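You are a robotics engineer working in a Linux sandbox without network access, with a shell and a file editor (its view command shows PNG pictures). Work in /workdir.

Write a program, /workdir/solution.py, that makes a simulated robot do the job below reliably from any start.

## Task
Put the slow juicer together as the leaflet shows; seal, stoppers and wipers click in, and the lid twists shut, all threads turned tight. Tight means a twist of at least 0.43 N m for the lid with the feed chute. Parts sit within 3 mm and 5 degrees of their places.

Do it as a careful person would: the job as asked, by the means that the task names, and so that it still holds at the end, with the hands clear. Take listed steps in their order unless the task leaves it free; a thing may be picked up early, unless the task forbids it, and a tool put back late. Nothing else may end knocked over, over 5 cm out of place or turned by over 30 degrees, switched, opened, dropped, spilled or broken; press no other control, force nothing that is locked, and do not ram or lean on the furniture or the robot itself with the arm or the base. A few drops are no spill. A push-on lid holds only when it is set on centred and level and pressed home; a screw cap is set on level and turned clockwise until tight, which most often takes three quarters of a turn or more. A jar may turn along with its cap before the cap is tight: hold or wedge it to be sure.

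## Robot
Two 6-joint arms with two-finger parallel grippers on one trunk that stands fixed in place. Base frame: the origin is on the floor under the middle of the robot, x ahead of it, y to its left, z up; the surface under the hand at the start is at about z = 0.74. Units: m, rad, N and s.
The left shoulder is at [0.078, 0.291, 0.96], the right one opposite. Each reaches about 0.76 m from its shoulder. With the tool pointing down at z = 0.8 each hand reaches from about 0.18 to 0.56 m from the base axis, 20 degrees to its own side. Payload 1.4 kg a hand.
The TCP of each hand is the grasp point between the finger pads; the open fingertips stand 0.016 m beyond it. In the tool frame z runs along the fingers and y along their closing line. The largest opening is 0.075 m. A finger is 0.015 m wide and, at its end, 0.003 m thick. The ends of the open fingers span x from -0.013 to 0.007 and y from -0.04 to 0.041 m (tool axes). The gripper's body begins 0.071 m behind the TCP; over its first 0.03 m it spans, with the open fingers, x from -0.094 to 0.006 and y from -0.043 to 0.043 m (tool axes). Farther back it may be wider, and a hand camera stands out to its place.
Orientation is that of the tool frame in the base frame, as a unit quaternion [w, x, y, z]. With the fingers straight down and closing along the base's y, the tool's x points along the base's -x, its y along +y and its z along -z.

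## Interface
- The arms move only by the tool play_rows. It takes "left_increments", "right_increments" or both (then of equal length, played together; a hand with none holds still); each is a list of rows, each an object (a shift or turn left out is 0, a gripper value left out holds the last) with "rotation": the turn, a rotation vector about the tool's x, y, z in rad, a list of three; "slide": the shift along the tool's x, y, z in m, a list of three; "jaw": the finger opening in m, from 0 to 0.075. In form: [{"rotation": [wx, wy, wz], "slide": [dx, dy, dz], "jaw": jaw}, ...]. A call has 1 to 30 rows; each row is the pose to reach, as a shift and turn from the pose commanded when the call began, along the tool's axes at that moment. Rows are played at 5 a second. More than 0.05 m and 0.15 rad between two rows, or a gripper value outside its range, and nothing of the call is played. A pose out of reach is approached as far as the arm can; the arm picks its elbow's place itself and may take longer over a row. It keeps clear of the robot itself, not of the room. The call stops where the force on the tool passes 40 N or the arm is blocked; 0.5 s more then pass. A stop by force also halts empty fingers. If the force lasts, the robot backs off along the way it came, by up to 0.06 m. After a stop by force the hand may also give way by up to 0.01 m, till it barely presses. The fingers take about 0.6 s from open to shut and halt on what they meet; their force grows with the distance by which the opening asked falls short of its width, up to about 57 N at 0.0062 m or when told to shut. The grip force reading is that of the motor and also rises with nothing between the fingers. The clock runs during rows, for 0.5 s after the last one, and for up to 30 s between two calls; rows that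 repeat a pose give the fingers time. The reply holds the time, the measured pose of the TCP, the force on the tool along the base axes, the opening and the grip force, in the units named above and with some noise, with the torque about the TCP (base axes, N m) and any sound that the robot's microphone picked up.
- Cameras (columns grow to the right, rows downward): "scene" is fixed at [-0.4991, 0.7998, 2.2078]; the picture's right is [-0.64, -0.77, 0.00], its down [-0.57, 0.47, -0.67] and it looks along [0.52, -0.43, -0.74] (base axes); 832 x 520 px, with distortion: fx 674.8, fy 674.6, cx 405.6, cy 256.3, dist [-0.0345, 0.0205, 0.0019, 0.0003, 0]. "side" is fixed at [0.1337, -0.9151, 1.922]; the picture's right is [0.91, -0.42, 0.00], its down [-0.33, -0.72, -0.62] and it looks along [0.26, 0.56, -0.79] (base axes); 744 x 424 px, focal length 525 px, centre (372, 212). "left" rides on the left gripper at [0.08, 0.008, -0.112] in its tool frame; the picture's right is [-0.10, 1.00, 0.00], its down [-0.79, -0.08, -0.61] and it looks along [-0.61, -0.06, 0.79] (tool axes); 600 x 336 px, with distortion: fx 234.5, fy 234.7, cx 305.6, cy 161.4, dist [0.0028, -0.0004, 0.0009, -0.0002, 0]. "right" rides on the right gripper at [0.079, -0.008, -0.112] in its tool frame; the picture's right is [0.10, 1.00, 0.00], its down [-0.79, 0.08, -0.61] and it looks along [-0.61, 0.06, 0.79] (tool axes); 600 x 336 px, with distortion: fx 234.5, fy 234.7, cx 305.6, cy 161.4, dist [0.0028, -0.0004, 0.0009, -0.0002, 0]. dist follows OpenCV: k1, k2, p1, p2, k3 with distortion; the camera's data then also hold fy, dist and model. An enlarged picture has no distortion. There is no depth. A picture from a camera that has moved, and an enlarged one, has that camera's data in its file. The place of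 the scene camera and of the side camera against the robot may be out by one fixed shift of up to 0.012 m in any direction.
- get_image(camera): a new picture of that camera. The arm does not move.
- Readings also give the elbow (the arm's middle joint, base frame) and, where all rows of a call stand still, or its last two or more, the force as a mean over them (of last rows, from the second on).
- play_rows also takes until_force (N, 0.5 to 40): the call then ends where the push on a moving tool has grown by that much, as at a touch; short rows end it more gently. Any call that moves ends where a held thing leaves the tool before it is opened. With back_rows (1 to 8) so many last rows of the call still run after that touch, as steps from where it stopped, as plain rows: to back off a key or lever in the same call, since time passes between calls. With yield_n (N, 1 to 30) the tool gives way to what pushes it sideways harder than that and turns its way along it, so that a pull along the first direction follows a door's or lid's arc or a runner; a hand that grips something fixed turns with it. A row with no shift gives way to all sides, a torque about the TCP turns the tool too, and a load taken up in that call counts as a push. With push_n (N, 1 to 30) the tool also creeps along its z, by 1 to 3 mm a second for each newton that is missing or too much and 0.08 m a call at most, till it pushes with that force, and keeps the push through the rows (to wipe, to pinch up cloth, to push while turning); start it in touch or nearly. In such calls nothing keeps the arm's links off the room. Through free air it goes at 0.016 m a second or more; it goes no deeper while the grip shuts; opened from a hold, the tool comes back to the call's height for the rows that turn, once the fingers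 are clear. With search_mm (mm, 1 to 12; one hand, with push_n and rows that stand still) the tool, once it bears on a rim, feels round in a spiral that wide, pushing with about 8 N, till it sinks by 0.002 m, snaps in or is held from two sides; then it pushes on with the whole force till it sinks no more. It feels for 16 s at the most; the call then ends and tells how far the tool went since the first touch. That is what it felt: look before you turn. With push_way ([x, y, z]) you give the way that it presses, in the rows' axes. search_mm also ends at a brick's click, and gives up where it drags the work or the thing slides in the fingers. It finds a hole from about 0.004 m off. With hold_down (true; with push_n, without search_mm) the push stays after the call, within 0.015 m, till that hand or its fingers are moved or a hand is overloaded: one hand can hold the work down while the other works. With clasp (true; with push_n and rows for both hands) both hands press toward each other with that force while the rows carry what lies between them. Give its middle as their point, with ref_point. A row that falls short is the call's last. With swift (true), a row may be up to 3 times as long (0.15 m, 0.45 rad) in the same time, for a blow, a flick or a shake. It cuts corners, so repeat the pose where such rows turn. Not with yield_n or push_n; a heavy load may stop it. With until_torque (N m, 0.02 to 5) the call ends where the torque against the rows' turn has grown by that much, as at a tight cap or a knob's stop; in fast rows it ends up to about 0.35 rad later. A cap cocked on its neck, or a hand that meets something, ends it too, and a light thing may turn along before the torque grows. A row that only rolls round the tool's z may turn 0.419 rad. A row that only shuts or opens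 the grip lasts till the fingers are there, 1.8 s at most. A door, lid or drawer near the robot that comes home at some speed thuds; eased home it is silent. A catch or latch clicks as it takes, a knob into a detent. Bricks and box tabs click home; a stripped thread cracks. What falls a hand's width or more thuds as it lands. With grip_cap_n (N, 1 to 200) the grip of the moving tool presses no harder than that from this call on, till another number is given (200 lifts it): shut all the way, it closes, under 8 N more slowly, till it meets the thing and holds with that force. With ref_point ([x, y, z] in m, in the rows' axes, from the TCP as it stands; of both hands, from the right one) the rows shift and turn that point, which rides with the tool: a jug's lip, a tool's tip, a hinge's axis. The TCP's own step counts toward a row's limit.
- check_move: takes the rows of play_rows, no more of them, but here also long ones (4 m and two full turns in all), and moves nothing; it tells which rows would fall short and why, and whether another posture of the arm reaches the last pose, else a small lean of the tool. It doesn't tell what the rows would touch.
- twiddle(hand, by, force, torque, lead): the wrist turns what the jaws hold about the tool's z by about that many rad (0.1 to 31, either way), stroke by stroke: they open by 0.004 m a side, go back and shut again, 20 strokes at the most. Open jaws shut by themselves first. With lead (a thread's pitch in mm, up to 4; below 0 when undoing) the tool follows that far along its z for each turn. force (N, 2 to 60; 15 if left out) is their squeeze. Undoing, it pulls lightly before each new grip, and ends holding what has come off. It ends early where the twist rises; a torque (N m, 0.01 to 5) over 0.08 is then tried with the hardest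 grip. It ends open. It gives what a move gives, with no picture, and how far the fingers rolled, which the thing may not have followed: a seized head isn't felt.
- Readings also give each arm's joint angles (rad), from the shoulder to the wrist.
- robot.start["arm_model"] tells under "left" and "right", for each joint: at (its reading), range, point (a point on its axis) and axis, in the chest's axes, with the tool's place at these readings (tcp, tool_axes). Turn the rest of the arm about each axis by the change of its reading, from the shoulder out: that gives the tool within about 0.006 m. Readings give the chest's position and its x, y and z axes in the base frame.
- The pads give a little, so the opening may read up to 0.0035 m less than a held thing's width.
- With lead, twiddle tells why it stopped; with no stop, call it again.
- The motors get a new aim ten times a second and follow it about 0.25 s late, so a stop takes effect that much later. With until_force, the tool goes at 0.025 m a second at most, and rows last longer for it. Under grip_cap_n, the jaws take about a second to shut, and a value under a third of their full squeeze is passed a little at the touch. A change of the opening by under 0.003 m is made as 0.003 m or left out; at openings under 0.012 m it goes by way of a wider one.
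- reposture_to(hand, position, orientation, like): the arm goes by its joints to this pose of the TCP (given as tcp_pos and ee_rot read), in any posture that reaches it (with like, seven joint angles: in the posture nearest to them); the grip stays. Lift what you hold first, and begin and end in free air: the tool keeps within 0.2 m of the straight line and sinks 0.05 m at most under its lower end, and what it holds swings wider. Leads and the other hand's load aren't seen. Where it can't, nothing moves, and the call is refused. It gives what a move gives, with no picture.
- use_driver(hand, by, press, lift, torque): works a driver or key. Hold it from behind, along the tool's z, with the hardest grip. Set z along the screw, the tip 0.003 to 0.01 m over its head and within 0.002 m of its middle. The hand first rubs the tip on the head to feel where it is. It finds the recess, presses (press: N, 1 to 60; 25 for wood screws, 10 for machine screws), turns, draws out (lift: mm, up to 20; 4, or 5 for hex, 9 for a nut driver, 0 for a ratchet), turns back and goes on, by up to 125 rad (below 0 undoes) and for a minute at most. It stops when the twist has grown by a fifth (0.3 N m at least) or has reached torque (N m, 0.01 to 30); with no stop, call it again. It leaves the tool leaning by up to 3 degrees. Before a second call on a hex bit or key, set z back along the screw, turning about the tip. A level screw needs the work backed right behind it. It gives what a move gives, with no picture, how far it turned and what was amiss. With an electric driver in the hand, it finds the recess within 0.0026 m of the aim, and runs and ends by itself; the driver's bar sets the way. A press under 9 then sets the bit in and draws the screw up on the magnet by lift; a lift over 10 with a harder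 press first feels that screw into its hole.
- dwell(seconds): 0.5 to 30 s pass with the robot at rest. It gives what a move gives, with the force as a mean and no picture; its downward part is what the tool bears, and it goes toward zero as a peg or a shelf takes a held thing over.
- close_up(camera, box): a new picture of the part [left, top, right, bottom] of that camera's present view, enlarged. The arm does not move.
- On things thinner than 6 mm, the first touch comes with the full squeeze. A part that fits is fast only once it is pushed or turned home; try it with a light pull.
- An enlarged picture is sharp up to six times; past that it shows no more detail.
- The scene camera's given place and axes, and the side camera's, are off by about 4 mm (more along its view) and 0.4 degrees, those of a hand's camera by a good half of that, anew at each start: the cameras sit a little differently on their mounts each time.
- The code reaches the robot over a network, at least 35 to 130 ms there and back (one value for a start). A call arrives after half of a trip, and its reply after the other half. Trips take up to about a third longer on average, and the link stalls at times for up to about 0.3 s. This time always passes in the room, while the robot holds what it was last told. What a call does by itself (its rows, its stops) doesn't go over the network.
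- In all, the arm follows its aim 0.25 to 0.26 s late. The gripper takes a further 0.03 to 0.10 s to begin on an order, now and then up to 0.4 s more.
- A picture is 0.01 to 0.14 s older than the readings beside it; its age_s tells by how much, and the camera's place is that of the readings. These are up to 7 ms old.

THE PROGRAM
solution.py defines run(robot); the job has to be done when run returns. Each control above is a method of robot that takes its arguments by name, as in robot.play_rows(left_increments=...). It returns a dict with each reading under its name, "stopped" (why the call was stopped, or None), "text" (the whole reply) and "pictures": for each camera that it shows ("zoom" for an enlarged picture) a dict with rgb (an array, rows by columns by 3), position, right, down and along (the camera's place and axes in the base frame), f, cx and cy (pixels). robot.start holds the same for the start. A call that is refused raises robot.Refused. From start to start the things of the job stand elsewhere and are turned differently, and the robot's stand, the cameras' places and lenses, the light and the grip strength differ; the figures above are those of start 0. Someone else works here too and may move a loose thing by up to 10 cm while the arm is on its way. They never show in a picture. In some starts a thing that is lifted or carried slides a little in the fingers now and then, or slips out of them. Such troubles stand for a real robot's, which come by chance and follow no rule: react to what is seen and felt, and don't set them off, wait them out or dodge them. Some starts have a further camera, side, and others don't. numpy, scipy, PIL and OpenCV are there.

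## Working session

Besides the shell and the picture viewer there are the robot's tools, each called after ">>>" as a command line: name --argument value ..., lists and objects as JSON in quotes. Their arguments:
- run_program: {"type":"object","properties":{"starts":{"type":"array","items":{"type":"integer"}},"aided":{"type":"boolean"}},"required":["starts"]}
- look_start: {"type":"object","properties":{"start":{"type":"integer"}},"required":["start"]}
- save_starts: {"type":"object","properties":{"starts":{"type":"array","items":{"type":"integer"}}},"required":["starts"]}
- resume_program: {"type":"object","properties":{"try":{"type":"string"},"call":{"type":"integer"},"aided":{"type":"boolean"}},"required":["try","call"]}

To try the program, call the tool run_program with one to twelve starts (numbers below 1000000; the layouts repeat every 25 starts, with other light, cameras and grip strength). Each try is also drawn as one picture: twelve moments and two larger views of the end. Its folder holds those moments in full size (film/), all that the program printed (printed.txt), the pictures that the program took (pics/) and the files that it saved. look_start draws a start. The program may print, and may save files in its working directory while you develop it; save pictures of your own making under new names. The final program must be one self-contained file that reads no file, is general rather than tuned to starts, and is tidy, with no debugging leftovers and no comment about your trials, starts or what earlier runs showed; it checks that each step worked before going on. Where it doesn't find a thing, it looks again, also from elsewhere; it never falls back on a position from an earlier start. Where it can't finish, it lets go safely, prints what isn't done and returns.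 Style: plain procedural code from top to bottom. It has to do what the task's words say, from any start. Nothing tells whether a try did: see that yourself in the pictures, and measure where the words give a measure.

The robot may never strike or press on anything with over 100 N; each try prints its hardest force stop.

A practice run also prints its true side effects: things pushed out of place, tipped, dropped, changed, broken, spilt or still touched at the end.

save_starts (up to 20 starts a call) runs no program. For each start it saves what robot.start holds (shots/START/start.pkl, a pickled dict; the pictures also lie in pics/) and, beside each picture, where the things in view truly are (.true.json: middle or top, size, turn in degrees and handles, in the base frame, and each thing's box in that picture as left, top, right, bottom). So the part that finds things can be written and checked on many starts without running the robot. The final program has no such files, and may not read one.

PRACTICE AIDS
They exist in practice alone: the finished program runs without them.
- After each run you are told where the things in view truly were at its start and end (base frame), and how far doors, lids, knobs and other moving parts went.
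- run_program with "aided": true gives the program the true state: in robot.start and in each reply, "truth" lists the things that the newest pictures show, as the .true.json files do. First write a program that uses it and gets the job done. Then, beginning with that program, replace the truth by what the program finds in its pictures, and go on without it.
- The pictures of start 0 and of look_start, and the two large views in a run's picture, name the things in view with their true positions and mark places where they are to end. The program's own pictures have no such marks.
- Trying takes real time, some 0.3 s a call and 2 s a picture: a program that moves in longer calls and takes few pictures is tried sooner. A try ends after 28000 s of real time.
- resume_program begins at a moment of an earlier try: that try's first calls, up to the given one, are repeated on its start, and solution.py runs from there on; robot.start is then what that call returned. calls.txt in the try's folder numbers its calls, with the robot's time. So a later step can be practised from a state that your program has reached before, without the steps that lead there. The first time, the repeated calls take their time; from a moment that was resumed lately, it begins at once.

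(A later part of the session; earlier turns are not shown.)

```bash
cd /workdir && cat src/40_plan.py src/45_move.py
```

```text
# ---------------------------------------------------------------- room to move, and ways to hold a part

# name -> what it goes on, its place there, and how far above that its way in begins (mm)
SEATS = {
    'brush': ('base', (76, -52, 10), 30), 'cup': ('base', (128, 0, 9.8), 4), 'beaker': ('base', (-128, 0, 9.8), 4),
    'sieve': ('beaker', (0, 0, 74.7), 20), 'drum': ('base', (0, 0, 141), 34), 'seal': ('drum', (0, 0, 0.2), 76),
    'juice stopper': ('drum', (-94.5, 0, 33), 12), 'pulp stopper': ('drum', (94.5, 0, 33), 12),
    'frame': ('drum', (0, 0, 15), 61), 'wiper 1': ('frame', (53.2, 0, 5), 56), 'wiper 2': ('frame', (-53.2, 0, 5), 56),
    'strainer': ('drum', (0, 0, 15), 61), 'auger': ('drum', (0, 0, 25), 51), 'lid': ('drum', (0, 0, 64), 12),
    'funnel': ('lid', (0, 0, 63), 12), 'pusher': ('funnel', (0, 0, -46.8), 83),
}
HEADINGS = np.arange(0, 360, 10)
# name -> faces to pinch: radius and height of their top edge, thickness, slope, depths of grip, headings.
# With a depth below 0 the fingers cross the part's axis at that height, and reach so far beyond it.
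PINCHES = {
    'brush': [(0, 52, 11.8, 0, (-8,), HEADINGS)],
    'cup': [(36.6, 104.7, 2.5, 0, (20,), HEADINGS)],
    'beaker': [(36.6, 94.6, 2.5, 0, (20,), HEADINGS)],
    'sieve': [(36, 28.8, 10, 0, (9,), HEADINGS)],
    'drum': [(62, 76, 4, 0, (22,), HEADINGS)],
    'seal': [(0, 25, 42, 0, (8.5,), HEADINGS)],
    'juice stopper': [(0, 25.7, 25, 0, (12,), HEADINGS)],
    'pulp stopper': [(0, 25.7, 29.6, 0, (12,), HEADINGS)],
    'frame': [(49.4, 45, 2.5, 0, (9,), [a for a in HEADINGS if 40 <= a % 180 <= 140])],
    'wiper 1': [(0, 54, 4.4, 0, (14,), (0, 180)), (0, 54, 11.6, 0, (14,), (90, 270))],
    'strainer': [(45.4, 58, 4, 0, (9,), HEADINGS)],
    'auger': [(0, 50, 15.6, 0, (14,), HEADINGS)],
    'lid': [(0, 75, 44.8, 0, (35,), HEADINGS)],
    'funnel': [(44.7, 36, 2.7, 41, (17,), HEADINGS)],
    'pusher': [(0, 98, 27.8, 0, (14,), HEADINGS)],
    'base': [(59.8, 151.1, 4.4, 0, (8.5,), HEADINGS)],
}
PINCHES['wiper 2'] = PINCHES['wiper 1']
SYMMETRY = {'drum': 360, 'frame': 180, 'wiper 1': 180, 'wiper 2': 180}   # all others go in at any heading
LET_GO = {'frame': 14, 'wiper 1': 16, 'wiper 2': 16, 'strainer': 3}      # may be let go this far above the seat (mm)
FAR = 0.02
HAND_BALLS = np.array([(-44, 0, -170, 50), (-44, 0, -125, 50), (-44, 0, -85, 50), (40, 0, -125, 25), (85, 0, -120, 32)]) * MM


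def thin_out(points, spacing):
    return points[np.unique((points / spacing).round(), axis=0, return_index=True)[1]]


def hand_cloud():
    """Points on the hand: place, the share of the opening that moves them, and the room that they want."""
    rows = []
    for side, part in FINGERS.items():
        points = np.vstack([skin(s, 2.5 * MM) for s in part['solids']])
        for chosen, spacing, room in ((points[:, 2] > -0.015, 4, 0), (points[:, 2] <= -0.015, 10, 2)):
            rows += [(*p, side / 2, room * MM) for p in thin_out(points[chosen], spacing * MM)]
    rows += [(*p, 0, 7 * MM) for part in (PALM, LENS) for p in thin_out(part['skin'], 0.022)]
    return np.array(rows)


CLOUD = hand_cloud()


def make_grips(name):
    """The ways to hold a part, by kind and heading: tool poses in its frame, and each kind's thickness and tilt."""
    tip = np.array([(x, 0, z) for z in np.arange(-40, 14.1, 1.5) for x in np.arange(6.2, -18.7 + 0.93 * z, -1.5)]) * MM
    around = np.array([standing(None, angle * DEG) for angle in HEADINGS])
    found = []
    for radius, top, width, slope, depths, headings in PINCHES[name]:
        for depth, tilt, flip in itertools.product(depths, np.arange(-70, 81, 5) * DEG, (0, np.pi) if radius else (0,)):
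            leaning = turn(-tilt * Y) @ np.diag([-1.0, 1, -1])
            face = tip @ leaning.T
            if depth > 0:
                low = face[:, 2].min() + depth * MM
                tool = pose(leaning, [-face[face[:, 2] < low, 0].mean(), 0, -low])
            elif abs(tilt) > 30 * DEG:
                axis = face[np.argmax(face[:, 0] * tilt), 0] + np.sign(tilt) * depth * MM
                tool = pose(leaning, [-axis, 0, -face[np.abs(face[:, 0] - axis) < MM, 2].mean()])
            else:
                continue
            wall = pose(turn(slope * DEG * Y), [radius * MM, 0, top * MM]) @ standing(None, np.pi / 2 + flip)
            found.append((around @ wall @ tool, np.isin(HEADINGS, headings), width * MM, tilt))
    return dict(zip(('tool', 'valid', 'width', 'tilt'), map(np.array, zip(*found))))


GRIPS = {name: make_grips(name) for name in PINCHES}


def gaps_to(part, m, points, room):
    """The gaps between points that want some room and a part at pose m, up to FAR."""
    p = apply(inverse(m), points)
    near = np.flatnonzero((np.abs(p - part['box'][0]) < part['box'][1] + FAR).all(1))
    gaps = np.full(len(points), FAR)
    gaps[near] = np.minimum(FAR, distance(part, p[near]) - room[near])
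    return gaps


def held_by(hand):
    return next((name for name in PARTS if PARENT.get(name) == hand), None)


def other(hand):
    return HANDS[hand == 'left']


def obstacles(skip=()):
    return [(PARTS[name], where(name)) for name in PLACE
            if name in PARTS and name not in skip and chain(name)[-1] not in ARMS]


def whole_arm(hand, q):
    tool = tool_at(hand, q)
    return hand_solids(tool, OPENING[hand]) + [(LENS, tool)] + arm_solids(hand, q)


def balls(hand, q):
    """Balls that wrap an arm from its elbow on, and its load: their middles and radii."""
    frames, load = links(hand, q), held_by(hand)
    on_tool = list(HAND_BALLS) + [(x, side * OPENING[hand] / 2, z, r) for side in (1, -1) for x, z, r in ((0, 0, 0.018), (-0.02, -0.04, 0.035))]
    on_tool += [(*apply(PLACE[load], pivot(load)), PARTS[load]['radius'])] if load else []
    centres = np.vstack([apply(frames[-1], np.array(on_tool)[:, :3]), np.linspace(frames[2][:3, 3], frames[3][:3, 3], 5)])
    return centres, np.r_[np.array(on_tool)[:, 3], [0.058] * 5]


def apart(hand, way, others):
    """The gap between the two arms at each of one arm's readings, with the other at any of its own."""
    centres, radii = map(np.concatenate, zip(*(balls(other(hand), q) for q in others)))
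    own = [balls(hand, q) for q in way]
    return np.array([(norm(c[:, None] - centres) - r[:, None] - radii).min() for c, r in own])


def gaps_of(poses, points, room, things):
    """The least gap, at each of the poses, between points that ride on it and the things."""
    points = (points @ poses[:, :3, :3].transpose(0, 2, 1) + poses[:, None, :3, 3]).reshape(-1, 3)
    room = np.tile(room, len(poses))
    centre, half = (points.max(0) + points.min(0)) / 2, np.ptp(points, axis=0) / 2
    gaps = np.minimum(FAR, points[:, 2] - room - MAT + 2 * MM)
    for part, m in things:
        if (np.abs(apply(m, part['middle']) - centre) < half + part['radius'] + FAR).all():
            gaps = np.minimum(gaps, gaps_to(part, m, points, room + 5 * MM * (part is TRUNK)))
    return gaps.reshape(len(poses), -1).min(1)


def clearance(tools, opening, things, load=None):
    """The least gap, at each pose, between the hand with its load and the things, the mats and the trunk."""
    points, room = CLOUD[:, :3] + np.outer(CLOUD[:, 3] * opening, Y), CLOUD[:, 4]
    if load:
        carried = apply(PLACE[load], thin_out(PARTS[load]['skin'], 0.01))
        points, room = np.vstack([points, carried]), np.r_[room, np.zeros(len(carried))]
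    return gaps_of(np.array(tools), points, room, things + [(TRUNK, np.eye(4))])


def way_out(tools):
    """The direction in which open fingers leave a part: as nearly upward as their faces allow."""
    across = tools[..., :3, 1]
    return unit(Z - across * across[..., 2:])


def along(tools, direction, lengths):
    out = np.repeat(tools[..., None, :, :], len(lengths), -3)
    out[..., :3, 3] += np.asarray(direction)[..., None, :] * np.array(lengths)[:, None]
    return out


def effort(hand, ways):
    """How awkward each row of tool poses is for the arm; infinite where one is out of reach."""
    q = angles_for(hand, ways)
    margin = slack(q).min(-1)
    return np.where(margin > 0.09, 0.06 / np.maximum(margin, 0.09) + 0.25 * (q[..., 4] ** 2).max(-1), np.inf)


def station(hand, name, m, rise, spare):
    """The cost of each grip on a part at pose m, which the hand must be able to lift by rise."""
    grips = GRIPS[name]
    tools = m @ grips['tool']
    ways = np.concatenate([along(tools, way_out(tools), [0, 0.035]), along(tools, Z, [rise])], -3)
    level = np.abs(tools[..., 2, 1]) < (0.75 if name == 'funnel' else 0.45)
    cost = np.where(grips['valid'] & level, effort(hand, ways), np.inf)
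    return {'ways': ways, 'cost': cost, 'checked': np.isinf(cost), 'opening': grips['width'] + 2 * spare}


def check_room(place, kind, k, things):
    """Add what the lack of room costs to one grip of a station; tells whether that was still to do."""
    if place['checked'][kind, k]:
        return False
    way = place['ways'][kind, k]
    gap = clearance([way[0], between(way[0], way[1], 0.5), way[1]], place['opening'][kind], things).min()
    place['cost'][kind, k] += 2 * MM / gap - 2 * MM / FAR if gap > 0.7 * MM else np.inf
    place['checked'][kind, k] = True
    return True


def best_pair(name, start, end, symmetry, limit=np.inf):
    """The best grip that serves at both stations: its cost, its kind and its two headings."""
    things = obstacles([name])
    alike = np.where((HEADINGS[:, None] - HEADINGS) % symmetry == 0, 0, np.inf)
    lean = 0.8 * GRIPS[name]['tilt'][:, None, None] ** 2
    cost = start['cost'][:, :, None] + end['cost'][:, None, :] + alike + lean
    while True:
        kind, i, j = np.unravel_index(np.argmin(cost), cost.shape)
        if not cost[kind, i, j] < limit:
            return None
        if not (check_room(end, kind, j, things) or check_room(start, kind, i, things)):
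            return cost[kind, i, j], kind, i, j
        cost[kind] = start['cost'][kind, :, None] + end['cost'][kind] + alike + lean[kind]


def seat_of(name):
    parent, at, _ = SEATS[name]
    return where(parent) @ pose(None, np.array(at) * MM)


def seat_station(hand, name):
    high = LET_GO.get(name, 0) * MM
    return station(hand, name, shifted(seat_of(name), high * Z), (SEATS[name][2] + 10) * MM - high, 2 * MM)

# ---------------------------------------------------------------- moving the arms

LINE = {}      # the robot, and its last reply
AIM = {}       # hand -> the joint angles last commanded
WANT = {}      # hand -> the readings that this aim is meant to bring about
TRIM = {}      # hand -> what the joints have been found to need beyond that
PUSH = {}      # hand -> the force that it is to put up, to bear a load or to press
ADRIFT = set()  # hands whose aim the robot has changed by itself
STIFFNESS = np.array([80, 80, 80, 10, 10, 10])
SHAKE = np.array([0.5, 0.7, -0.7, 0.7, 0.7, 0.7]) * DEG
CALMING = [(-1) ** k * size for k, size in enumerate(np.linspace(1.5, 0.5, 8))] + [0]


class Setback(Exception):
    """A step did not go as planned."""


def call(control, **arguments):
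    reply = LINE['reply'] = getattr(LINE['robot'], control)(**arguments)
    for hand in HANDS:
        track(hand, joints(hand, read_pose(reply, hand)))
        OPENING[hand] = reply[hand + '_opening']
    return reply


def aim_for(hand, q, push=None):
    """The command under which the soft joints stand at q and put up a force."""
    return q + TRIM[hand] + jacobian(hand, q)[:3].T @ (PUSH[hand] if push is None else push) / STIFFNESS


def rows_for(hand, aims, **more):
    back = inverse(links(hand, AIM[hand])[-1])
    return [{'slide': step[:3, 3].tolist(), 'rotation': turn_of(step).tolist(), **more}
            for step in (back @ links(hand, q)[-1] for q in aims)]


def allowed(ways):
    """Whether the robot would take its hands along these readings without meeting itself."""
    rows = {hand + '_increments': rows_for(hand, way) for hand, way in ways.items()}
    return 'would meet' not in LINE['robot'].check_move(**rows)['text']


def play(aims, jaws=None, **options):
    """Send joint aims, a list for each hand. Tells whether they were played to their end."""
    count = max(map(len, aims.values()))
    for first in range(0, count, 24):
        rows = {}
        for hand, way in aims.items():
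            way = [way[min(k, len(way) - 1)] for k in range(first, min(first + 24, count))]
            jaw = {'jaw': float(np.clip(jaws[hand], 0, WIDEST))} if jaws else {}
            rows[hand + '_increments'] = rows_for(hand, way, **jaw)
            AIM[hand] = way[-1]
        reply = call('play_rows', **rows, **options)
        if reply['stopped'] or any('out of reach' in key for key in reply):
            for hand in aims:
                AIM[hand] = WANT[hand] = ANGLES[hand]
                TRIM[hand] = np.zeros(6)
                ADRIFT.add(hand)
            return False
    return True


def renew_aim(hand):
    """Give the arm a known aim where it stands; for free air only."""
    m = links(hand, ANGLES[hand])[-1]
    q = joints(hand, m)
    call('reposture_to', hand=hand, position=m[:3, 3].tolist(),
         orientation=np.roll(Rotation.from_matrix(m[:3, :3]).as_quat(), 1).tolist(),
         like=LINE['reply'][hand + '_joint angles'])
    AIM[hand] = WANT[hand] = q
    ADRIFT.discard(hand)


def in_steps(hand, corners, stride=0.03):
    """Joint angles from the first corner through the others, so close that the tool's steps stay within stride."""
    way = []
    for a, b in zip(corners, corners[1:]):
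        rates = [jacobian(hand, q) @ (b - a) for q in (a, (a + b) / 2, b)]
        count = int(max(max(norm(rate[:3]), 0.3 * norm(rate[3:])) for rate in rates) / stride) + 1
        way += list(np.linspace(a, b, count + 1)[1:])
    return way


def follow(ways, calm=False, tremble=0.0, jaws=None, **options):
    """Lead the hands along lists of readings. Shaking frees the joints from their friction."""
    aims = {}
    for hand, way in ways.items():
        rows = [aim_for(hand, q) + tremble * (-1) ** (len(way) - k) * SHAKE for k, q in enumerate(way)]
        aims[hand] = in_steps(hand, [AIM[hand], rows[0]], 0.04) + rows[1:]
        aims[hand] += [aim_for(hand, way[-1]) + size * SHAKE for size in (CALMING if calm else [0])]
        WANT[hand] = way[-1]
    return play(aims, jaws, **options)


def straight(hand, goal, stride=0.02):
    """Readings along a straight line to a pose."""
    start = tool_at(hand, WANT[hand])
    count = int(max(norm(goal[:3, 3] - start[:3, 3]), 0.25 * norm(turn_of(goal @ inverse(start)))) / stride) + 1
    way = angles_for(hand, np.array([between(start, goal, (k + 1) / count) for k in range(count)]))
    if slack(way).min() < 0.02:
        raise Setback(f'the {hand} hand cannot reach that far')
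    return list(way)


def glide(goals, stride=0.02, **options):
    if not follow({hand: straight(hand, goal, stride) for hand, goal in goals.items()}, **options):
        raise Setback('a hand was stopped')


def settle(goals, stride=0.012):
    """Glide through free air, come to rest, and learn from what the joints still miss."""
    glide(goals, stride, tremble=0.7, calm=True)
    for hand in goals:
        miss = WANT[hand] - ANGLES[hand]
        print('    settle',hand,miss/DEG,(jacobian(hand,ANGLES[hand])[:3]@miss/MM).round(1))
        TRIM[hand] = np.clip(TRIM[hand] + np.where(np.abs(miss) > 0.4 * DEG, 0.85, 0.35) * miss, -3 * DEG, 3 * DEG)


def set_jaws(jaws, **options):
    return play({hand: [AIM[hand]] for hand in jaws}, jaws, **options)


def route(hand, end):
    """Readings from the present ones to end that keep the hand and its load clear of everything."""
    start, load = WANT[hand], held_by(hand)
    things = obstacles()
    raised = np.array([0, -1.0, 0, 0.5, 0, 0])
    detours = [[]] + [[start + a * raised, end + b * raised]
                      for a, b in sorted(itertools.product((0, 0.12, 0.25, 0.4, 0.6), repeat=2), key=sum)[1:]]
    for size in np.linspace(0.15, 0.5, 60):
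        halfway = (start + end) / 2 + 0.4 * raised + size * DICE.normal(size=6)
        detours.append([start + 0.3 * DICE.random() * raised, halfway, end + 0.3 * DICE.random() * raised])
    best = -np.inf, None
    for corners in detours:
        if corners and slack(np.array(corners)).min() < min(0.06, slack(start), slack(end)):
            continue
        way = in_steps(hand, [start, *corners, end])
        tools = np.array([tool_at(hand, q) for q in [start] + way])
        length = np.r_[0, np.cumsum(norm(np.diff(tools[:, :3, 3], axis=0)))]
        spare = np.inf
        for gaps, wanted in ((clearance(tools, OPENING[hand], things, load), 0.9 * FAR),
                             (apart(hand, [start] + way, [WANT[other(hand)]]), 0.05)):
            need = np.minimum(gaps[0] + 0.15 * length, gaps[-1] + 0.15 * (length[-1] - length)) - MM
            spare = min(spare, (gaps - np.minimum(need, wanted)).min())
        if spare >= 0:
            return way
        best = max(best, (spare, way), key=lambda pair: pair[0])
    if best[0] < -6 * MM:
        raise Setback(f'no free way for the {hand} hand')
    return best[1]


def travel(hand, goal, calm=False):
    if hand in ADRIFT:
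        renew_aim(hand)
    TRIM[hand] = np.zeros(6)
    if not follow({hand: route(hand, angles_for(hand, goal))}, calm):
        raise Setback(f'the {hand} hand was stopped on its way')
```

```bash
cd /workdir && cat src/50_look.py src/60_hold.py src/65_base.py
```

```text
# ---------------------------------------------------------------- looking

PLAIN = {}    # camera -> its unenlarged picture's size, focal length and centre
MOUNT = {}    # hand -> its camera's place as the robot gives it


def begin(robot):
    """Set up what is known of the robot and its cameras."""
    LINE.update(robot=robot, reply=robot.start)
    for hand in HANDS:
        arm, read = hand + ' arm', read_pose(robot.start, hand)
        PARENT.update({hand: arm, hand + ' camera': hand})
        PLACE[hand], TRIM[hand], PUSH[hand] = np.eye(4), np.zeros(6), np.zeros(3)
        track(hand, joints(hand, read))
        causes = np.diag([0.4 * DEG] * 3 + [2.2 * DEG] * 3 + [3.5 * MM] * 3 + [0.7 * DEG] * 2)
        causes[6, 1:4] = 4.6 * MM / DEG * np.diag(causes)[1:4]
        DOUBT[np.ix_(SLOT[arm], SLOT[arm])] = causes @ causes.T
        MOUNT[hand] = PLACE[hand + ' camera'] = inverse(read) @ camera_pose(robot.start['pictures'][hand])
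        loosen(hand + ' camera', 2.3, 0.22)
    for hand in HANDS:
        renew_aim(hand)
    for name, picture in robot.start['pictures'].items():
        camera = name + ' camera' * (name in HANDS)
        if name not in HANDS:
            assume(camera, camera_pose(picture), 9, 0.45)
        PLAIN[camera] = dict(blank_shot(picture, camera), name=name)


def fixed_cameras():
    return [camera for camera in PLAIN if camera not in PARENT]


def enlarge(camera, box):
    picture = LINE['robot'].close_up(camera=PLAIN[camera]['name'], box=[float(edge) for edge in box])['pictures']['zoom']
    if camera in PARENT:
        hand = PARENT[camera]
        track(hand, joints(hand, camera_pose(picture) @ inverse(MOUNT[hand])))
    return make_shot(picture, camera)


def shoot(camera, points, margin):
    """An enlarged picture of some points and a margin round them, if the camera has them in view."""
    plain = PLAIN[camera]
    pixels, depth = project(plain, points)
    inside = (depth > 0.03) & (np.abs(pixels - plain['size'] / 2) < plain['size'] / 2).all(1)
    if inside.mean() < 0.3:
        return None
    pad = margin * plain['f'] / np.median(depth[inside])
    low, high = pixels[inside].min(0) - pad, pixels[inside].max(0) + pad
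    size = plain['size'] * np.clip(((high - low) / plain['size']).max(), 1 / 6, 1)
    corner = np.clip((low + high - size) / 2, 0, plain['size'] - size)
    return enlarge(camera, [*corner, *(corner + size)])


def unsure(name, base=None):
    """The largest standard deviation of a thing's place, as seen from another."""
    return np.sqrt(np.linalg.eigvalsh(doubt_of(name, base, np.eye(3)))[-1])


def shoot_at(camera, name, points=None):
    points = apply(where(name), PARTS[name]['skin']) if points is None else points
    return shoot(camera, points, 5 * MM + 2.5 * unsure(name, camera))


def measure(views, least=0.3):
    """Fit the views, leave out those that don't bear their part out, and take over the rest.

    Gives the best support of each part, and None for a part that no picture could show.
    """
    seen = dict.fromkeys(name for _, name in views)
    views = [(shot, name) for shot, name in views if shot and len(edge_points(shot, name)[0]) >= 12]
    while views:
        result = fit(views)
        good = result['support'] >= min(least, result['support'].max() + (result['support'].max() < least))
        for (_, name), support, kept in zip(views, result['support'], good):
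            if not kept or good.all():
                seen[name] = max(seen[name] or 0, support)
        if good.all():
            accept(*result['equations'])
            break
        views = list(itertools.compress(views, good))
    return seen


def look(names, cameras, points=None):
    """Measure parts: each in pictures of its own, or all in pictures of the given points."""
    views = []
    for camera in cameras:
        shot = None if points is None else shoot_at(camera, names[0], points)
        views += [(shoot_at(camera, name) if points is None else shot, name) for name in names]
    return measure(views)


def see_fingers(hand):
    """Find how the camera sits on the hand from a picture of the open fingers."""
    camera = hand + ' camera'
    measure([(shoot(camera, apply(where(hand), OPEN_HAND['creases'][:, :3]), 8 * MM), hand)])


def view_poses(hand, target, distances):
    """Poses of a hand that put the target in its camera's view above the fingers, and the directions to the camera."""
    mount = PLACE[hand + ' camera']
    axes = np.meshgrid(np.arange(0, 360, 15), np.arange(-10, 61, 14), (-25, 0, 25), (16, 28), distances)
    azimuth, tilt, aside, up, distance = (axis.ravel() for axis in axes)
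    rotations = Rotation.from_euler('yz', np.c_[-tilt, azimuth], degrees=True).as_matrix() * [-1, 1, -1]
    rays = unit(np.c_[-np.tan(up * DEG), np.tan(aside * DEG), np.ones(len(up))])
    tools = np.tile(np.eye(4), (len(up), 1, 1))
    tools[:, :3, :3] = rotations
    tools[:, :3, 3] = target - np.einsum('nij,nj->ni', rotations, mount[:3, 3] + rays * distance[:, None])
    return tools, -np.einsum('nij,nj->ni', rotations, rays)


def viewpoint(hand, points, toward=None, busy=(), distances=(0.26, 0.32), skip=()):
    """A free pose from which the hand's camera sees the points, best from a given direction.

    Busy are readings that the other arm is about to have; skip are parts that don't count as hiding.
    """
    target, mount = points.mean(0), PLACE[hand + ' camera']
    tools, ways = view_poses(hand, target, distances)
    costs = effort(hand, tools[:, None]) + 0.1 * norm(angles_for(hand, tools) - ANGLES[hand])
    if toward is not None:
        costs += 3 * (1 - ways @ toward)
    things, busy = obstacles(), list(busy) or [WANT[other(hand)]]
    screens = [(part, inverse(m)) for part, m in obstacles(skip) + whole_arm(other(hand), busy[0]) if not part['clear']]
    best = np.inf, None
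    for k in np.argsort(costs)[:250]:
        if costs[k] >= best[0]:
            break
        if apart(hand, [angles_for(hand, tools[k])], busy) < 0.055 or clearance([tools[k]], WIDEST, things) < FAR:
            continue
        eye = apply(tools[k], mount[:3, 3])
        hidden = np.any([hides(part, apply(back, points), apply(back, eye)) for part, back in screens], 0)
        best = min(best, (costs[k] + 4 * hidden.mean(), k))
    if best[1] is None:
        raise Setback(f'no place for the {hand} hand to look from')
    return tools[best[1]]

# ---------------------------------------------------------------- taking hold

def eyes(hand):
    return [hand + ' camera']


def near(name, point, radius):
    points = apply(where(name), PARTS[name]['skin'])
    return points[norm(points - point) < radius]


def off_target(hand, goal, point=None):
    """How far a point that rides with the hand is from where it would be with the hand at goal."""
    point = where(hand)[:3, 3] if point is None else point
    return apply(goal @ inverse(where(hand)), point) - point


def backed_off(tool, height):
    return shifted(tool, height * way_out(tool))


def reach_for(name, grips, opening):
    """Bring fingers round a part; grips give each hand's pose in the part's frame."""
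    def goals(height):
        return {hand: backed_off(where(name) @ grip, height) for hand, grip in grips.items()}

    def inspect():
        return measure([(shoot_at(hand + ' camera', name, near(name, m[:3, 3], 0.125)), name)
                        for hand, m in goals(0).items()])[name] or 0

    def miss(height):
        return max(norm(off_target(hand, m)) for hand, m in goals(height).items())

    before = middle(name)
    for hand, m in goals(0.05).items():
        travel(hand, shifted(m, 0.3 * (len(grips) - 1) * (m[:3, 3] - before) * [1, 1, 0]))
    set_jaws(dict.fromkeys(grips, opening))
    if inspect() < 0.3 or norm(middle(name) - before) > 0.015:
        raise Setback(f'the {name} is not where it was')
    for _ in range(3):
        settle(goals(0.026))
        inspect()
        print('above',miss(0.026)/MM)
        if miss(0.026) < 2 * MM:
            break
    for _ in range(3):
        settle(goals(0), 0.007)
        print('at',miss(0)/MM)
        if miss(0) < 1.5 * MM:
            break


def withdraw(hands, height=0.045):
    follow({hand: straight(hand, backed_off(tool_at(hand, WANT[hand]), height), 0.009) for hand in hands}, tremble=0.7)

# ---------------------------------------------------------------- step 1: the base

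BASE_LIFT = 0.016


def base_course():
    """Poses of the base, clear of the parts, from where it stands to the front of the gap between the mats."""
    wiper = min(middle('wiper 1'), middle('wiper 2'), key=lambda p: p[1])
    ideal = np.array([max(wiper[0] + 0.016, 0.3), (wiper[1] + middle('brush')[1]) / 2 + 0.03, -np.pi / 2])
    step = np.array([0.01, 0.01, 10 * DEG])
    cells = np.moveaxis(np.mgrid[-2:36, -16:17, -27:28], 0, -1) * step
    edge = [(0.155, y) for y in np.arange(-0.4, 0.4, 0.01)]
    for part, m in obstacles(['base']):
        points = apply(m, part['skin'])[:, :2]
        edge += list(thin_out(points[ConvexHull(points).vertices], 0.008))
    gaps = np.zeros(cells.shape[:3])
    for k in range(cells.shape[2]):
        local = (np.array(edge) - (ideal + cells[:, :, k])[..., None, :2]) @ turn((ideal + cells[0, 0, k])[2] * Z)[:2, :2]
        gaps[:, :, k] = norm(np.maximum(np.abs(local) - PARTS['base']['box'][1][:2], 0)).min(-1)
    m = where('base')
    start = np.r_[m[:2, 3] - ideal[:2], wrap(heading(m[:3, 0]) - ideal[2])]
    toll = 1 + (0.02 / np.maximum(gaps, MM)) ** 2 + (np.maximum(cells[..., 0] + ideal[0] - 0.42, 0) / 0.07) ** 2
    on_mat = np.maximum(np.abs(cells[..., 1]) - (wiper[1] - middle('brush')[1] - 0.48) / 2, 0)
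    cost = np.abs(cells) @ [20, 10, 5] + 30 * on_mat + 100 * np.maximum(0.025 - gaps, 0) + 100 * (gaps < 5 * MM)
    moves = np.array([move for move in itertools.product((-1, 0, 1), repeat=3) if any(move)])
    choice = np.full(cost.shape, -1)
    for _ in range(60):
        padded = np.pad(cost, 1, constant_values=np.inf)
        for k, (a, b, c) in enumerate(moves + 1):
            offer = padded[a:, b:, c:][tuple(map(slice, cost.shape))] + toll * norm(moves[k] * [0.01, 0.01, 0.02])
            choice[offer < cost] = k
            cost = np.minimum(cost, offer)
    cell = np.array(np.unravel_index(np.argmin(norm((cells - start) / step)), cost.shape))
    course = [start, start]
    while choice[tuple(cell)] >= 0:
        cell = cell + moves[choice[tuple(cell)]]
        course.append(cells[tuple(cell)])
    course = np.array(course + [cells[tuple(cell)]] * 2) + ideal
    return np.array([standing([x, y, TABLE], yaw) for x, y, yaw in (course[:-1] + course[1:]) / 2])


def base_grips(course):
    """Grips on opposite points of the rim that follow the course farthest, and how many of its poses that is."""
    grips, things, half = GRIPS['base'], obstacles(), len(HEADINGS) // 2
    tools = dict(zip(HANDS, (grips['tool'], np.roll(grips['tool'], -half, 1))))
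    costs = {hand: np.maximum.accumulate(effort(hand, along(course @ tools[hand][:, :, None], Z, [0, 0.06])), -1)
             + 1.5 * grips['tilt'][:, None, None] ** 2 for hand in HANDS}
    left, right = (np.array([apply(m, HAND_BALLS[:, :3]) for m in tools[hand][:, 0]]) for hand in HANDS)
    gaps = (norm(left[:, None, :, None] - right[:, None]) - HAND_BALLS[:, 3:] - HAND_BALLS[:, 3]).min((2, 3))
    crowding = np.where(gaps > 0.018, 90 * np.maximum(0.04 - gaps, 0), np.inf)[:, :, None, None]
    progress = 0.7 * np.arange(len(course)) + 4 * (np.arange(len(course)) >= len(course) - 2)
    total = costs['left'][:, None] + costs['right'] + crowding - progress
    for _ in range(300):
        i, j, k, last = np.unravel_index(np.argmin(total), total.shape)
        if np.isinf(total[i, j, k, last]):
            break
        chosen = {'left': tools['left'][i, k], 'right': tools['right'][j, k]}
        if clearance([where('base') @ chosen['left']], 0.015, things) < 0.5 * MM:
            total[i, :, k] = np.inf
        elif clearance([where('base') @ chosen['right']], 0.015, things) < 0.5 * MM:
            total[:, j, k] = np.inf
        elif allowed({hand: [aim_for(hand, angles_for(hand, m @ shifted(grip, -0.1 * grip[:3, 3] * [1, 1, 0])), load * Z)
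                             for m in course[[0, last // 2, last]] for load in (0, 15)] for hand, grip in chosen.items()}):
            print('grips',gaps[i,j],grips['tilt'][[i,j]]/DEG)
            return chosen, last + 1
        else:
            total[max(i - 4, 0):i + 5, max(j - 4, 0):j + 5, k, max(last - 2, 0):] = np.inf
    raise Setback('the two hands find no hold on the base')


def carry_base(course):
    """Lift the base a little with both hands, lead it along the course, and set it down."""
    grips = {hand: inverse(where('base')) @ where(hand) for hand in HANDS}

    def lead(poses, height, **options):
        ways = {hand: list(angles_for(hand, pose(None, height * Z) @ np.array(poses) @ grips[hand])) for hand in HANDS}
        if not follow(ways, **options):
            raise Setback('the hands were stopped with the base')

    def heights(m):
        return np.array([(where(hand) - m @ grips[hand])[2, 3] for hand in HANDS])

    def bear(m):
        for _ in range(6):
            lead([m], BASE_LIFT, calm=True)
            short = BASE_LIFT - heights(m)
            print('bear',short/MM,[PUSH[h][2] for h in HANDS])
            if np.abs(short).max() < 4 * MM:
                return
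            for hand, lack in zip(HANDS, short):
                PUSH[hand] = np.minimum(PUSH[hand] + 250 * lack * Z, 22)

    start = where('base')
    course = [shifted(m, (start[2, 3] - TABLE) * Z) for m in course]
    for hand in HANDS:
        PUSH[hand] = 8 * Z
    bear(start)
    fine = [between(a, b, share) for a, b in zip([start] + course, course) for share in (0.5, 1)]
    for first in range(0, len(fine), 12):
        lead(fine[first:first + 12], BASE_LIFT, tremble=0.7)
        print('carry',heights(fine[first:first + 12][-1])/MM,[off_target(h,shifted(fine[first:first + 12][-1],BASE_LIFT*Z)@grips[h])/MM for h in HANDS])
    lead([shifted(course[-1], height * Z) for height in np.linspace(BASE_LIFT, -0.008, 8)], 0, tremble=0.7)
    for share in (0.5, 0):
        for hand in HANDS:
            PUSH[hand] = share * PUSH[hand]
        lead(course[-1:], 0)
    put('base', between(*(where(hand) @ inverse(grips[hand]) for hand in HANDS), 0.5))
    loosen('base', (3, 3, 2), (1, 1, 2))


def place_base():
    set_jaws(dict.fromkeys(HANDS, 0.015))
    for _ in range(6):
        course = base_course()
        if len(course) < 6:
            return
        grips, count = base_grips(course)
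        print('stroke',count,len(course),course[count-1][:2,3],heading(course[count-1][:3,0])/DEG)
        reach_for('base', grips, 0.015)
        set_jaws(dict.fromkeys(HANDS, 0.0))
        carry_base(course[:count])
        set_jaws(dict.fromkeys(HANDS, 0.015))
        withdraw(HANDS)
        look(['base'], fixed_cameras() + eyes('left') + eyes('right'))
```

```bash
cd /workdir && cat dev/harness.py dev/m1.py dev/mock.py build.sh lg.sh ov.py; ls runs ck
```

```text
# ================= dev harness
import os,sys,time,json,pickle,re,glob,traceback,builtins
np.set_printoptions(precision=2, suppress=True, linewidth=220)
cv2.setNumThreads(1)
sys.path.insert(0,'/workdir')
_s=open('/workdir/dev/env.py').read(); exec(_s[_s.index('NAMES='):])
from tools_truth import truth as _truth
_m=re.search(r'start(\d+)',os.getcwd()); START=int(_m.group(1)) if _m else 0
_log=open('log.txt','a',buffering=1); N={'call':0,'ov':0,'t':0}; _T0=time.time()
def print(*a): builtins.print(f"[{N['call']} {N['t']:.0f}]",*a,file=_log)
class Spy:
    def __init__(s,r): s.r=r; s.start=r.start; s.Refused=r.Refused
    def __getattr__(s,n):
        def f(**k):
            r=getattr(s.r,n)(**k); N['call']+=1; N['t']=r.get('t',N['t'])
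            x=[(a,b) for a,b in r.items() if not a.startswith(('left_','right_','chest')) and a not in('t','text','truth','pictures','stopped') and 'joints allow' not in a]
            if n not in('close_up','check_move') and (r.get('stopped') or x): print('  !!',n,r.get('stopped'),str(x)[:300])
            if n=='check_move' and 'would' in r['text']: print('  check:',r['text'][:130])
            if 'truth' in r: N['truth']=r['truth']
            return r
        return f
_measure=measure
def measure(views,*a,**k):
    b={n:where(n) for _,n in views}; r=_measure(views,*a,**k); names=list(dict.fromkeys(n for _,n in views))
    shots=list({id(s):s for s,_ in views if s}.values())
    if DRAW and shots:
        N['ov']+=1; os.makedirs('ov',exist_ok=True)
        ims=[draw(s,[n for x,n in views if x is s],size=400,label=f"{N['ov']} {s['camera']}") for s in shots[:4]]
        cv2.imwrite(f"ov/{N['ov']:03d}.jpg",np.hstack(ims))
    print(f"  ov{N['ov']}",','.join(s['camera'][:2] for s in shots),' '.join(f"{n}:{r[n]:.2f}"+(f"{((middle(n)-apply(b[n],pivot(n)))/MM).round(1)}" if len(names)<4 else '') for n in names if r[n] is not None))
    return r
DRAW=True
STATE=['PLACE','PARENT','OFFSETS','ANGLES','OPENING','AIM','WANT','TRIM','PUSH','ADRIFT','PLAIN','MOUNT']
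def checkpoint(tag):
    call('dwell',seconds=0.5)
    d={k:globals()[k] for k in STATE if k!='PLAIN'}; d['PLAIN']={c:{a:b for a,b in p.items() if a!='robot'} for c,p in PLAIN.items()}
    d['DOUBT']={(a,b):DOUBT[np.ix_(SLOT[a],SLOT[b])] for a in SLOT for b in SLOT}; d['N']={k:v for k,v in N.items() if k!='truth'}; d['tag']=tag; d['reply']={k:v for k,v in LINE['reply'].items() if k not in('pictures','truth')}
    os.makedirs('/workdir/ck',exist_ok=True); pickle.dump(d,open(f"/workdir/ck/{START}_{N['t']:.1f}_{os.path.basename(os.getcwd())[:3]}.pkl",'wb')); print('CHECKPOINT',tag,'call',N['call'])
def restore(robot):
    r=robot.start; fs=glob.glob(f'/workdir/ck/{START}_*.pkl'); fs=sorted(fs,key=lambda f:abs(float(f.split('_')[-2])-r['t']))[:8]; ds=[pickle.load(open(f,'rb')) for f in fs]
    d=min(ds,key=lambda d:sum(norm(np.subtract(d['reply'][h+'_tcp_pos'],r[h+'_tcp_pos'])) for h in HANDS)+0.002*abs(d['reply']['t']-r['t']))
    for k in STATE:
        if k in d: globals()[k].clear(); globals()[k].update(d[k])
    for (a,b),v in d['DOUBT'].items():
        if a in SLOT and b in SLOT: DOUBT[np.ix_(SLOT[a],SLOT[b])]=v
    N.update(d['N']); LINE.update(robot=robot,reply=r); print('RESTORED',d['tag'],d['reply']['t'],r['t'],[np.subtract(d['reply'][h+'_tcp_pos'],r[h+'_tcp_pos'])/MM for h in HANDS]); return d['tag']
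def truth_init():
    tr=_truth(START%25); T=truth_poses(tr); tilt={NAMES.get(t['name']):t['tilt'] for t in tr}
    f=f'/workdir/dev/al{START%25}.pkl'
    if os.path.exists(f):
        for n,m in pickle.load(open(f,'rb'))['place'].items():
            if n in PARTS and (n=='lid' or tilt.get(n)): T[n]=m
    for n,m in T.items(): assume(n,m,(4,4,3 if tilt.get(n) else 1),(6,6,3) if tilt.get(n) or n=='lid' else (0.7,0.7,3))
def tool_pose(hand,x,y,z,az,tilt): return pose(turn(SIDE[hand]*az*DEG*Z)@turn(-tilt*DEG*Y)@np.diag([-1.,1,-1]),[x,SIDE[hand]*y,z])
def dev_survey():
    for h in HANDS: see_fingers(h)
    names=[n for n in PARTS if n in PLACE]
    look(['base'],fixed_cameras())
    for k,p in enumerate([(0.27,0.36,0.98,0,-8),(0.47,0.40,0.97,10,14),(0.30,0.17,1.02,-35,10),(0.27,0.45,1.04,5,25)]):
        follow({h:in_steps(h,[WANT[h],joints(h,tool_pose(h,*p))]) for h in HANDS})
        for h in HANDS:
            shots=[enlarge(h+' camera',b) for b in([10,0,310,168],[290,0,590,168])]
            measure([(s,n) for n in names for s in shots])
    print('offsets',[OFFSETS[h]/np.r_[[DEG]*6,[MM]*3,DEG,DEG] for h in HANDS])
def guard(f):
    def run(robot):
        try: f(Spy(robot))
        except Exception: traceback.print_exc(file=_log); builtins.print('FAILED',traceback.format_exc().strip().split(chr(10))[-1][:150])
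        print('END real',round(time.time()-_T0),'cpu',round(time.process_time()))
    return run
@guard
def run(robot):
    begin(robot); truth_init(); dev_survey(); checkpoint('survey')
    place_base(); checkpoint('base')
"""python3 dev/mock.py starts...: runs solution.py (dev build) against a perfect kinematic robot, no pictures."""
import sys,os,pickle,time
os.environ['OMP_NUM_THREADS']=os.environ['OPENBLAS_NUM_THREADS']='1'
import numpy as np
for st in sys.argv[1:]:
    d=f'/tmp/mock/000_start{st}'; os.makedirs(d,exist_ok=True); os.chdir(d)
    if os.path.exists('log.txt'): os.remove('log.txt')
    G={'MOCK':True}; exec(compile(open('/workdir/solution.py').read(),'solution.py','exec'),G)
    class Rob:
        class Refused(Exception): pass
        def __init__(s):
            s.start=pickle.load(open(f'/workdir/shots/{st}/start.pkl','rb')); s.m={h:G['read_pose'](s.start,h) for h in G['HANDS']}; s.jaw=dict.fromkeys(s.m,0.075); s.t=0; s.calls=0
        def reply(s):
            r={'stopped':None,'t':s.t,'text':''}; s.calls+=1
            for h,m in s.m.items():
                q=G['joints'](h,m)
                if h in G['PUSH']:
                    for _ in range(3): q=G['joints'](h,m)-(G['aim_for'](h,q)-q-G['TRIM'][h])
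                m=G['links'](h,q)[-1]
                r.update({h+'_tcp_pos':m[:3,3].tolist(),h+'_ee_rot':np.roll(G['Rotation'].from_matrix(m[:3,:3]).as_quat(),1).tolist(),h+'_opening':max(s.jaw[h],G.get('WIDTH',{}).get(h,0)-0.001),h+'_joint angles':[0]*7,h+'_ft_force':[0,0,0],h+'_moment':[0,0,0]})
            return r
        def play_rows(s,**k):
            for h in s.m:
                rows=k.get(h+'_increments')
                if not rows: continue
                assert len(rows)<=30; prev=np.eye(4)
                for row in rows:
                    m=G['pose'](G['turn'](row['rotation']),row['slide']); dp=np.linalg.norm(m[:3,3]-prev[:3,3]); da=np.linalg.norm(G['turn_of'](G['inverse'](prev)@m)); prev=m
                    assert dp<=0.05 and da<=0.15,(dp,da)
                    if G['slack'](G['joints'](h,s.m[h]@m))<0: G['print']('  !! LIMIT',h,np.degrees(G['joints'](h,s.m[h]@m)))
                    s.jaw[h]=row.get('jaw',s.jaw[h])
                s.m[h]=s.m[h]@m; n=len(rows)
            s.t+=0.2*n+0.6; return s.reply()
        def reposture_to(s,hand,position,orientation,like):
            s.m[hand]=G['pose'](G['Rotation'].from_quat(np.roll(orientation,-1)).as_matrix(),position); s.t+=1; return s.reply()
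        def check_move(s,**k): s.calls+=1; return {'text':''}
        def dwell(s,seconds): s.t+=seconds; return s.reply()
    def enlarge(camera,box):
        p=G['PLAIN'][camera]; k=p['size'][0]/(box[2]-box[0]); return dict(camera=camera,f=p['f']*k,centre=(p['centre']-box[:2])*k,size=p['size'],robot=G['robot_in_view'](camera))
    def measure(views,*a,**k):
        out=dict.fromkeys(n for _,n in views); txt=[]
        for sh,n in views:
            c=len(G['edge_points'](sh,n)[0]) if sh else 0
            if c>=12: out[n]=0.7
            txt.append(f"{sh['camera'][:2] if sh else '--'}:{n}:{c}")
        G['DOUBT'][:]*=0.2
        if len(txt)<14: G['print']('  look',' '.join(txt))
        return out
    G.update(enlarge=enlarge,measure=measure,checkpoint=lambda tag:G['print']('CHECKPOINT',tag))
    r=Rob(); t=time.time(); G['run'](r); print(st,'sim',round(r.t),'calls',r.calls,'cpu',round(time.time()-t),'limit',open('log.txt').read().count('LIMIT'))
#!/bin/sh
cd /workdir
if [ -n "$1" ]; then cat src/*.py dev/harness.py dev/$1.py > solution.py; else cat src/*.py > solution.py; fi
python3 -m py_compile solution.py
#!/bin/sh
# lg.sh run n : last n log lines without traceback bodies
grep -v '^  File\|^    \|^Traceback' /workdir/runs/$1/log.txt | sed 's/approached as far as the arm can//' | tail -${2:-20} | cut -c1-${3:-200}
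import sys,cv2,glob,numpy as np
from mont import mont
# ov.py run cols id id ... ; id = overlay number, or fN for film frame N
out=[]; run=None
for a in sys.argv[2:]:
    if 'start' in a: run=a; continue
    if a[0]=='f':
        i=cv2.imread(sorted(glob.glob(f'runs/{run}/film/*.png'))[int(a[1:])]); k=400/i.shape[0]; i=cv2.resize(i,None,fx=k,fy=k,interpolation=cv2.INTER_AREA); w=i.shape[1]; out.append(i[:,max(0,w//2-200):w//2+200]); continue
    n,_,k=a.partition('.'); i=cv2.imread(f'runs/{run}/ov/{int(n):03d}.jpg'); t=[i[:,x:x+400] for x in range(0,i.shape[1],400)]
    out+=[t[int(c)] for c in k] if k else t
mont(out,int(sys.argv[1]),'v/a.png')
ck:
11_18.8_016.pkl
11_18.8_020.pkl
11_19.8_019.pkl
1_19.6_016.pkl
1_20.4_020.pkl
1_20.6_019.pkl
1_84.6_020.pkl

runs:
002_start0
003_start0
004_start2
005_start4
006_start4
007_start13
008_start13
009_start1
009_start11
009_start14
009_start2
009_start5
009_start7
010_start13
011_start13
012_start13
012_start14
013_start13
014_start13
014_start14
015_start1
015_start11
016_start1
016_start11
017_start11
017_start2
018_start11
019_start1
019_start11
020_start1
020_start11
```

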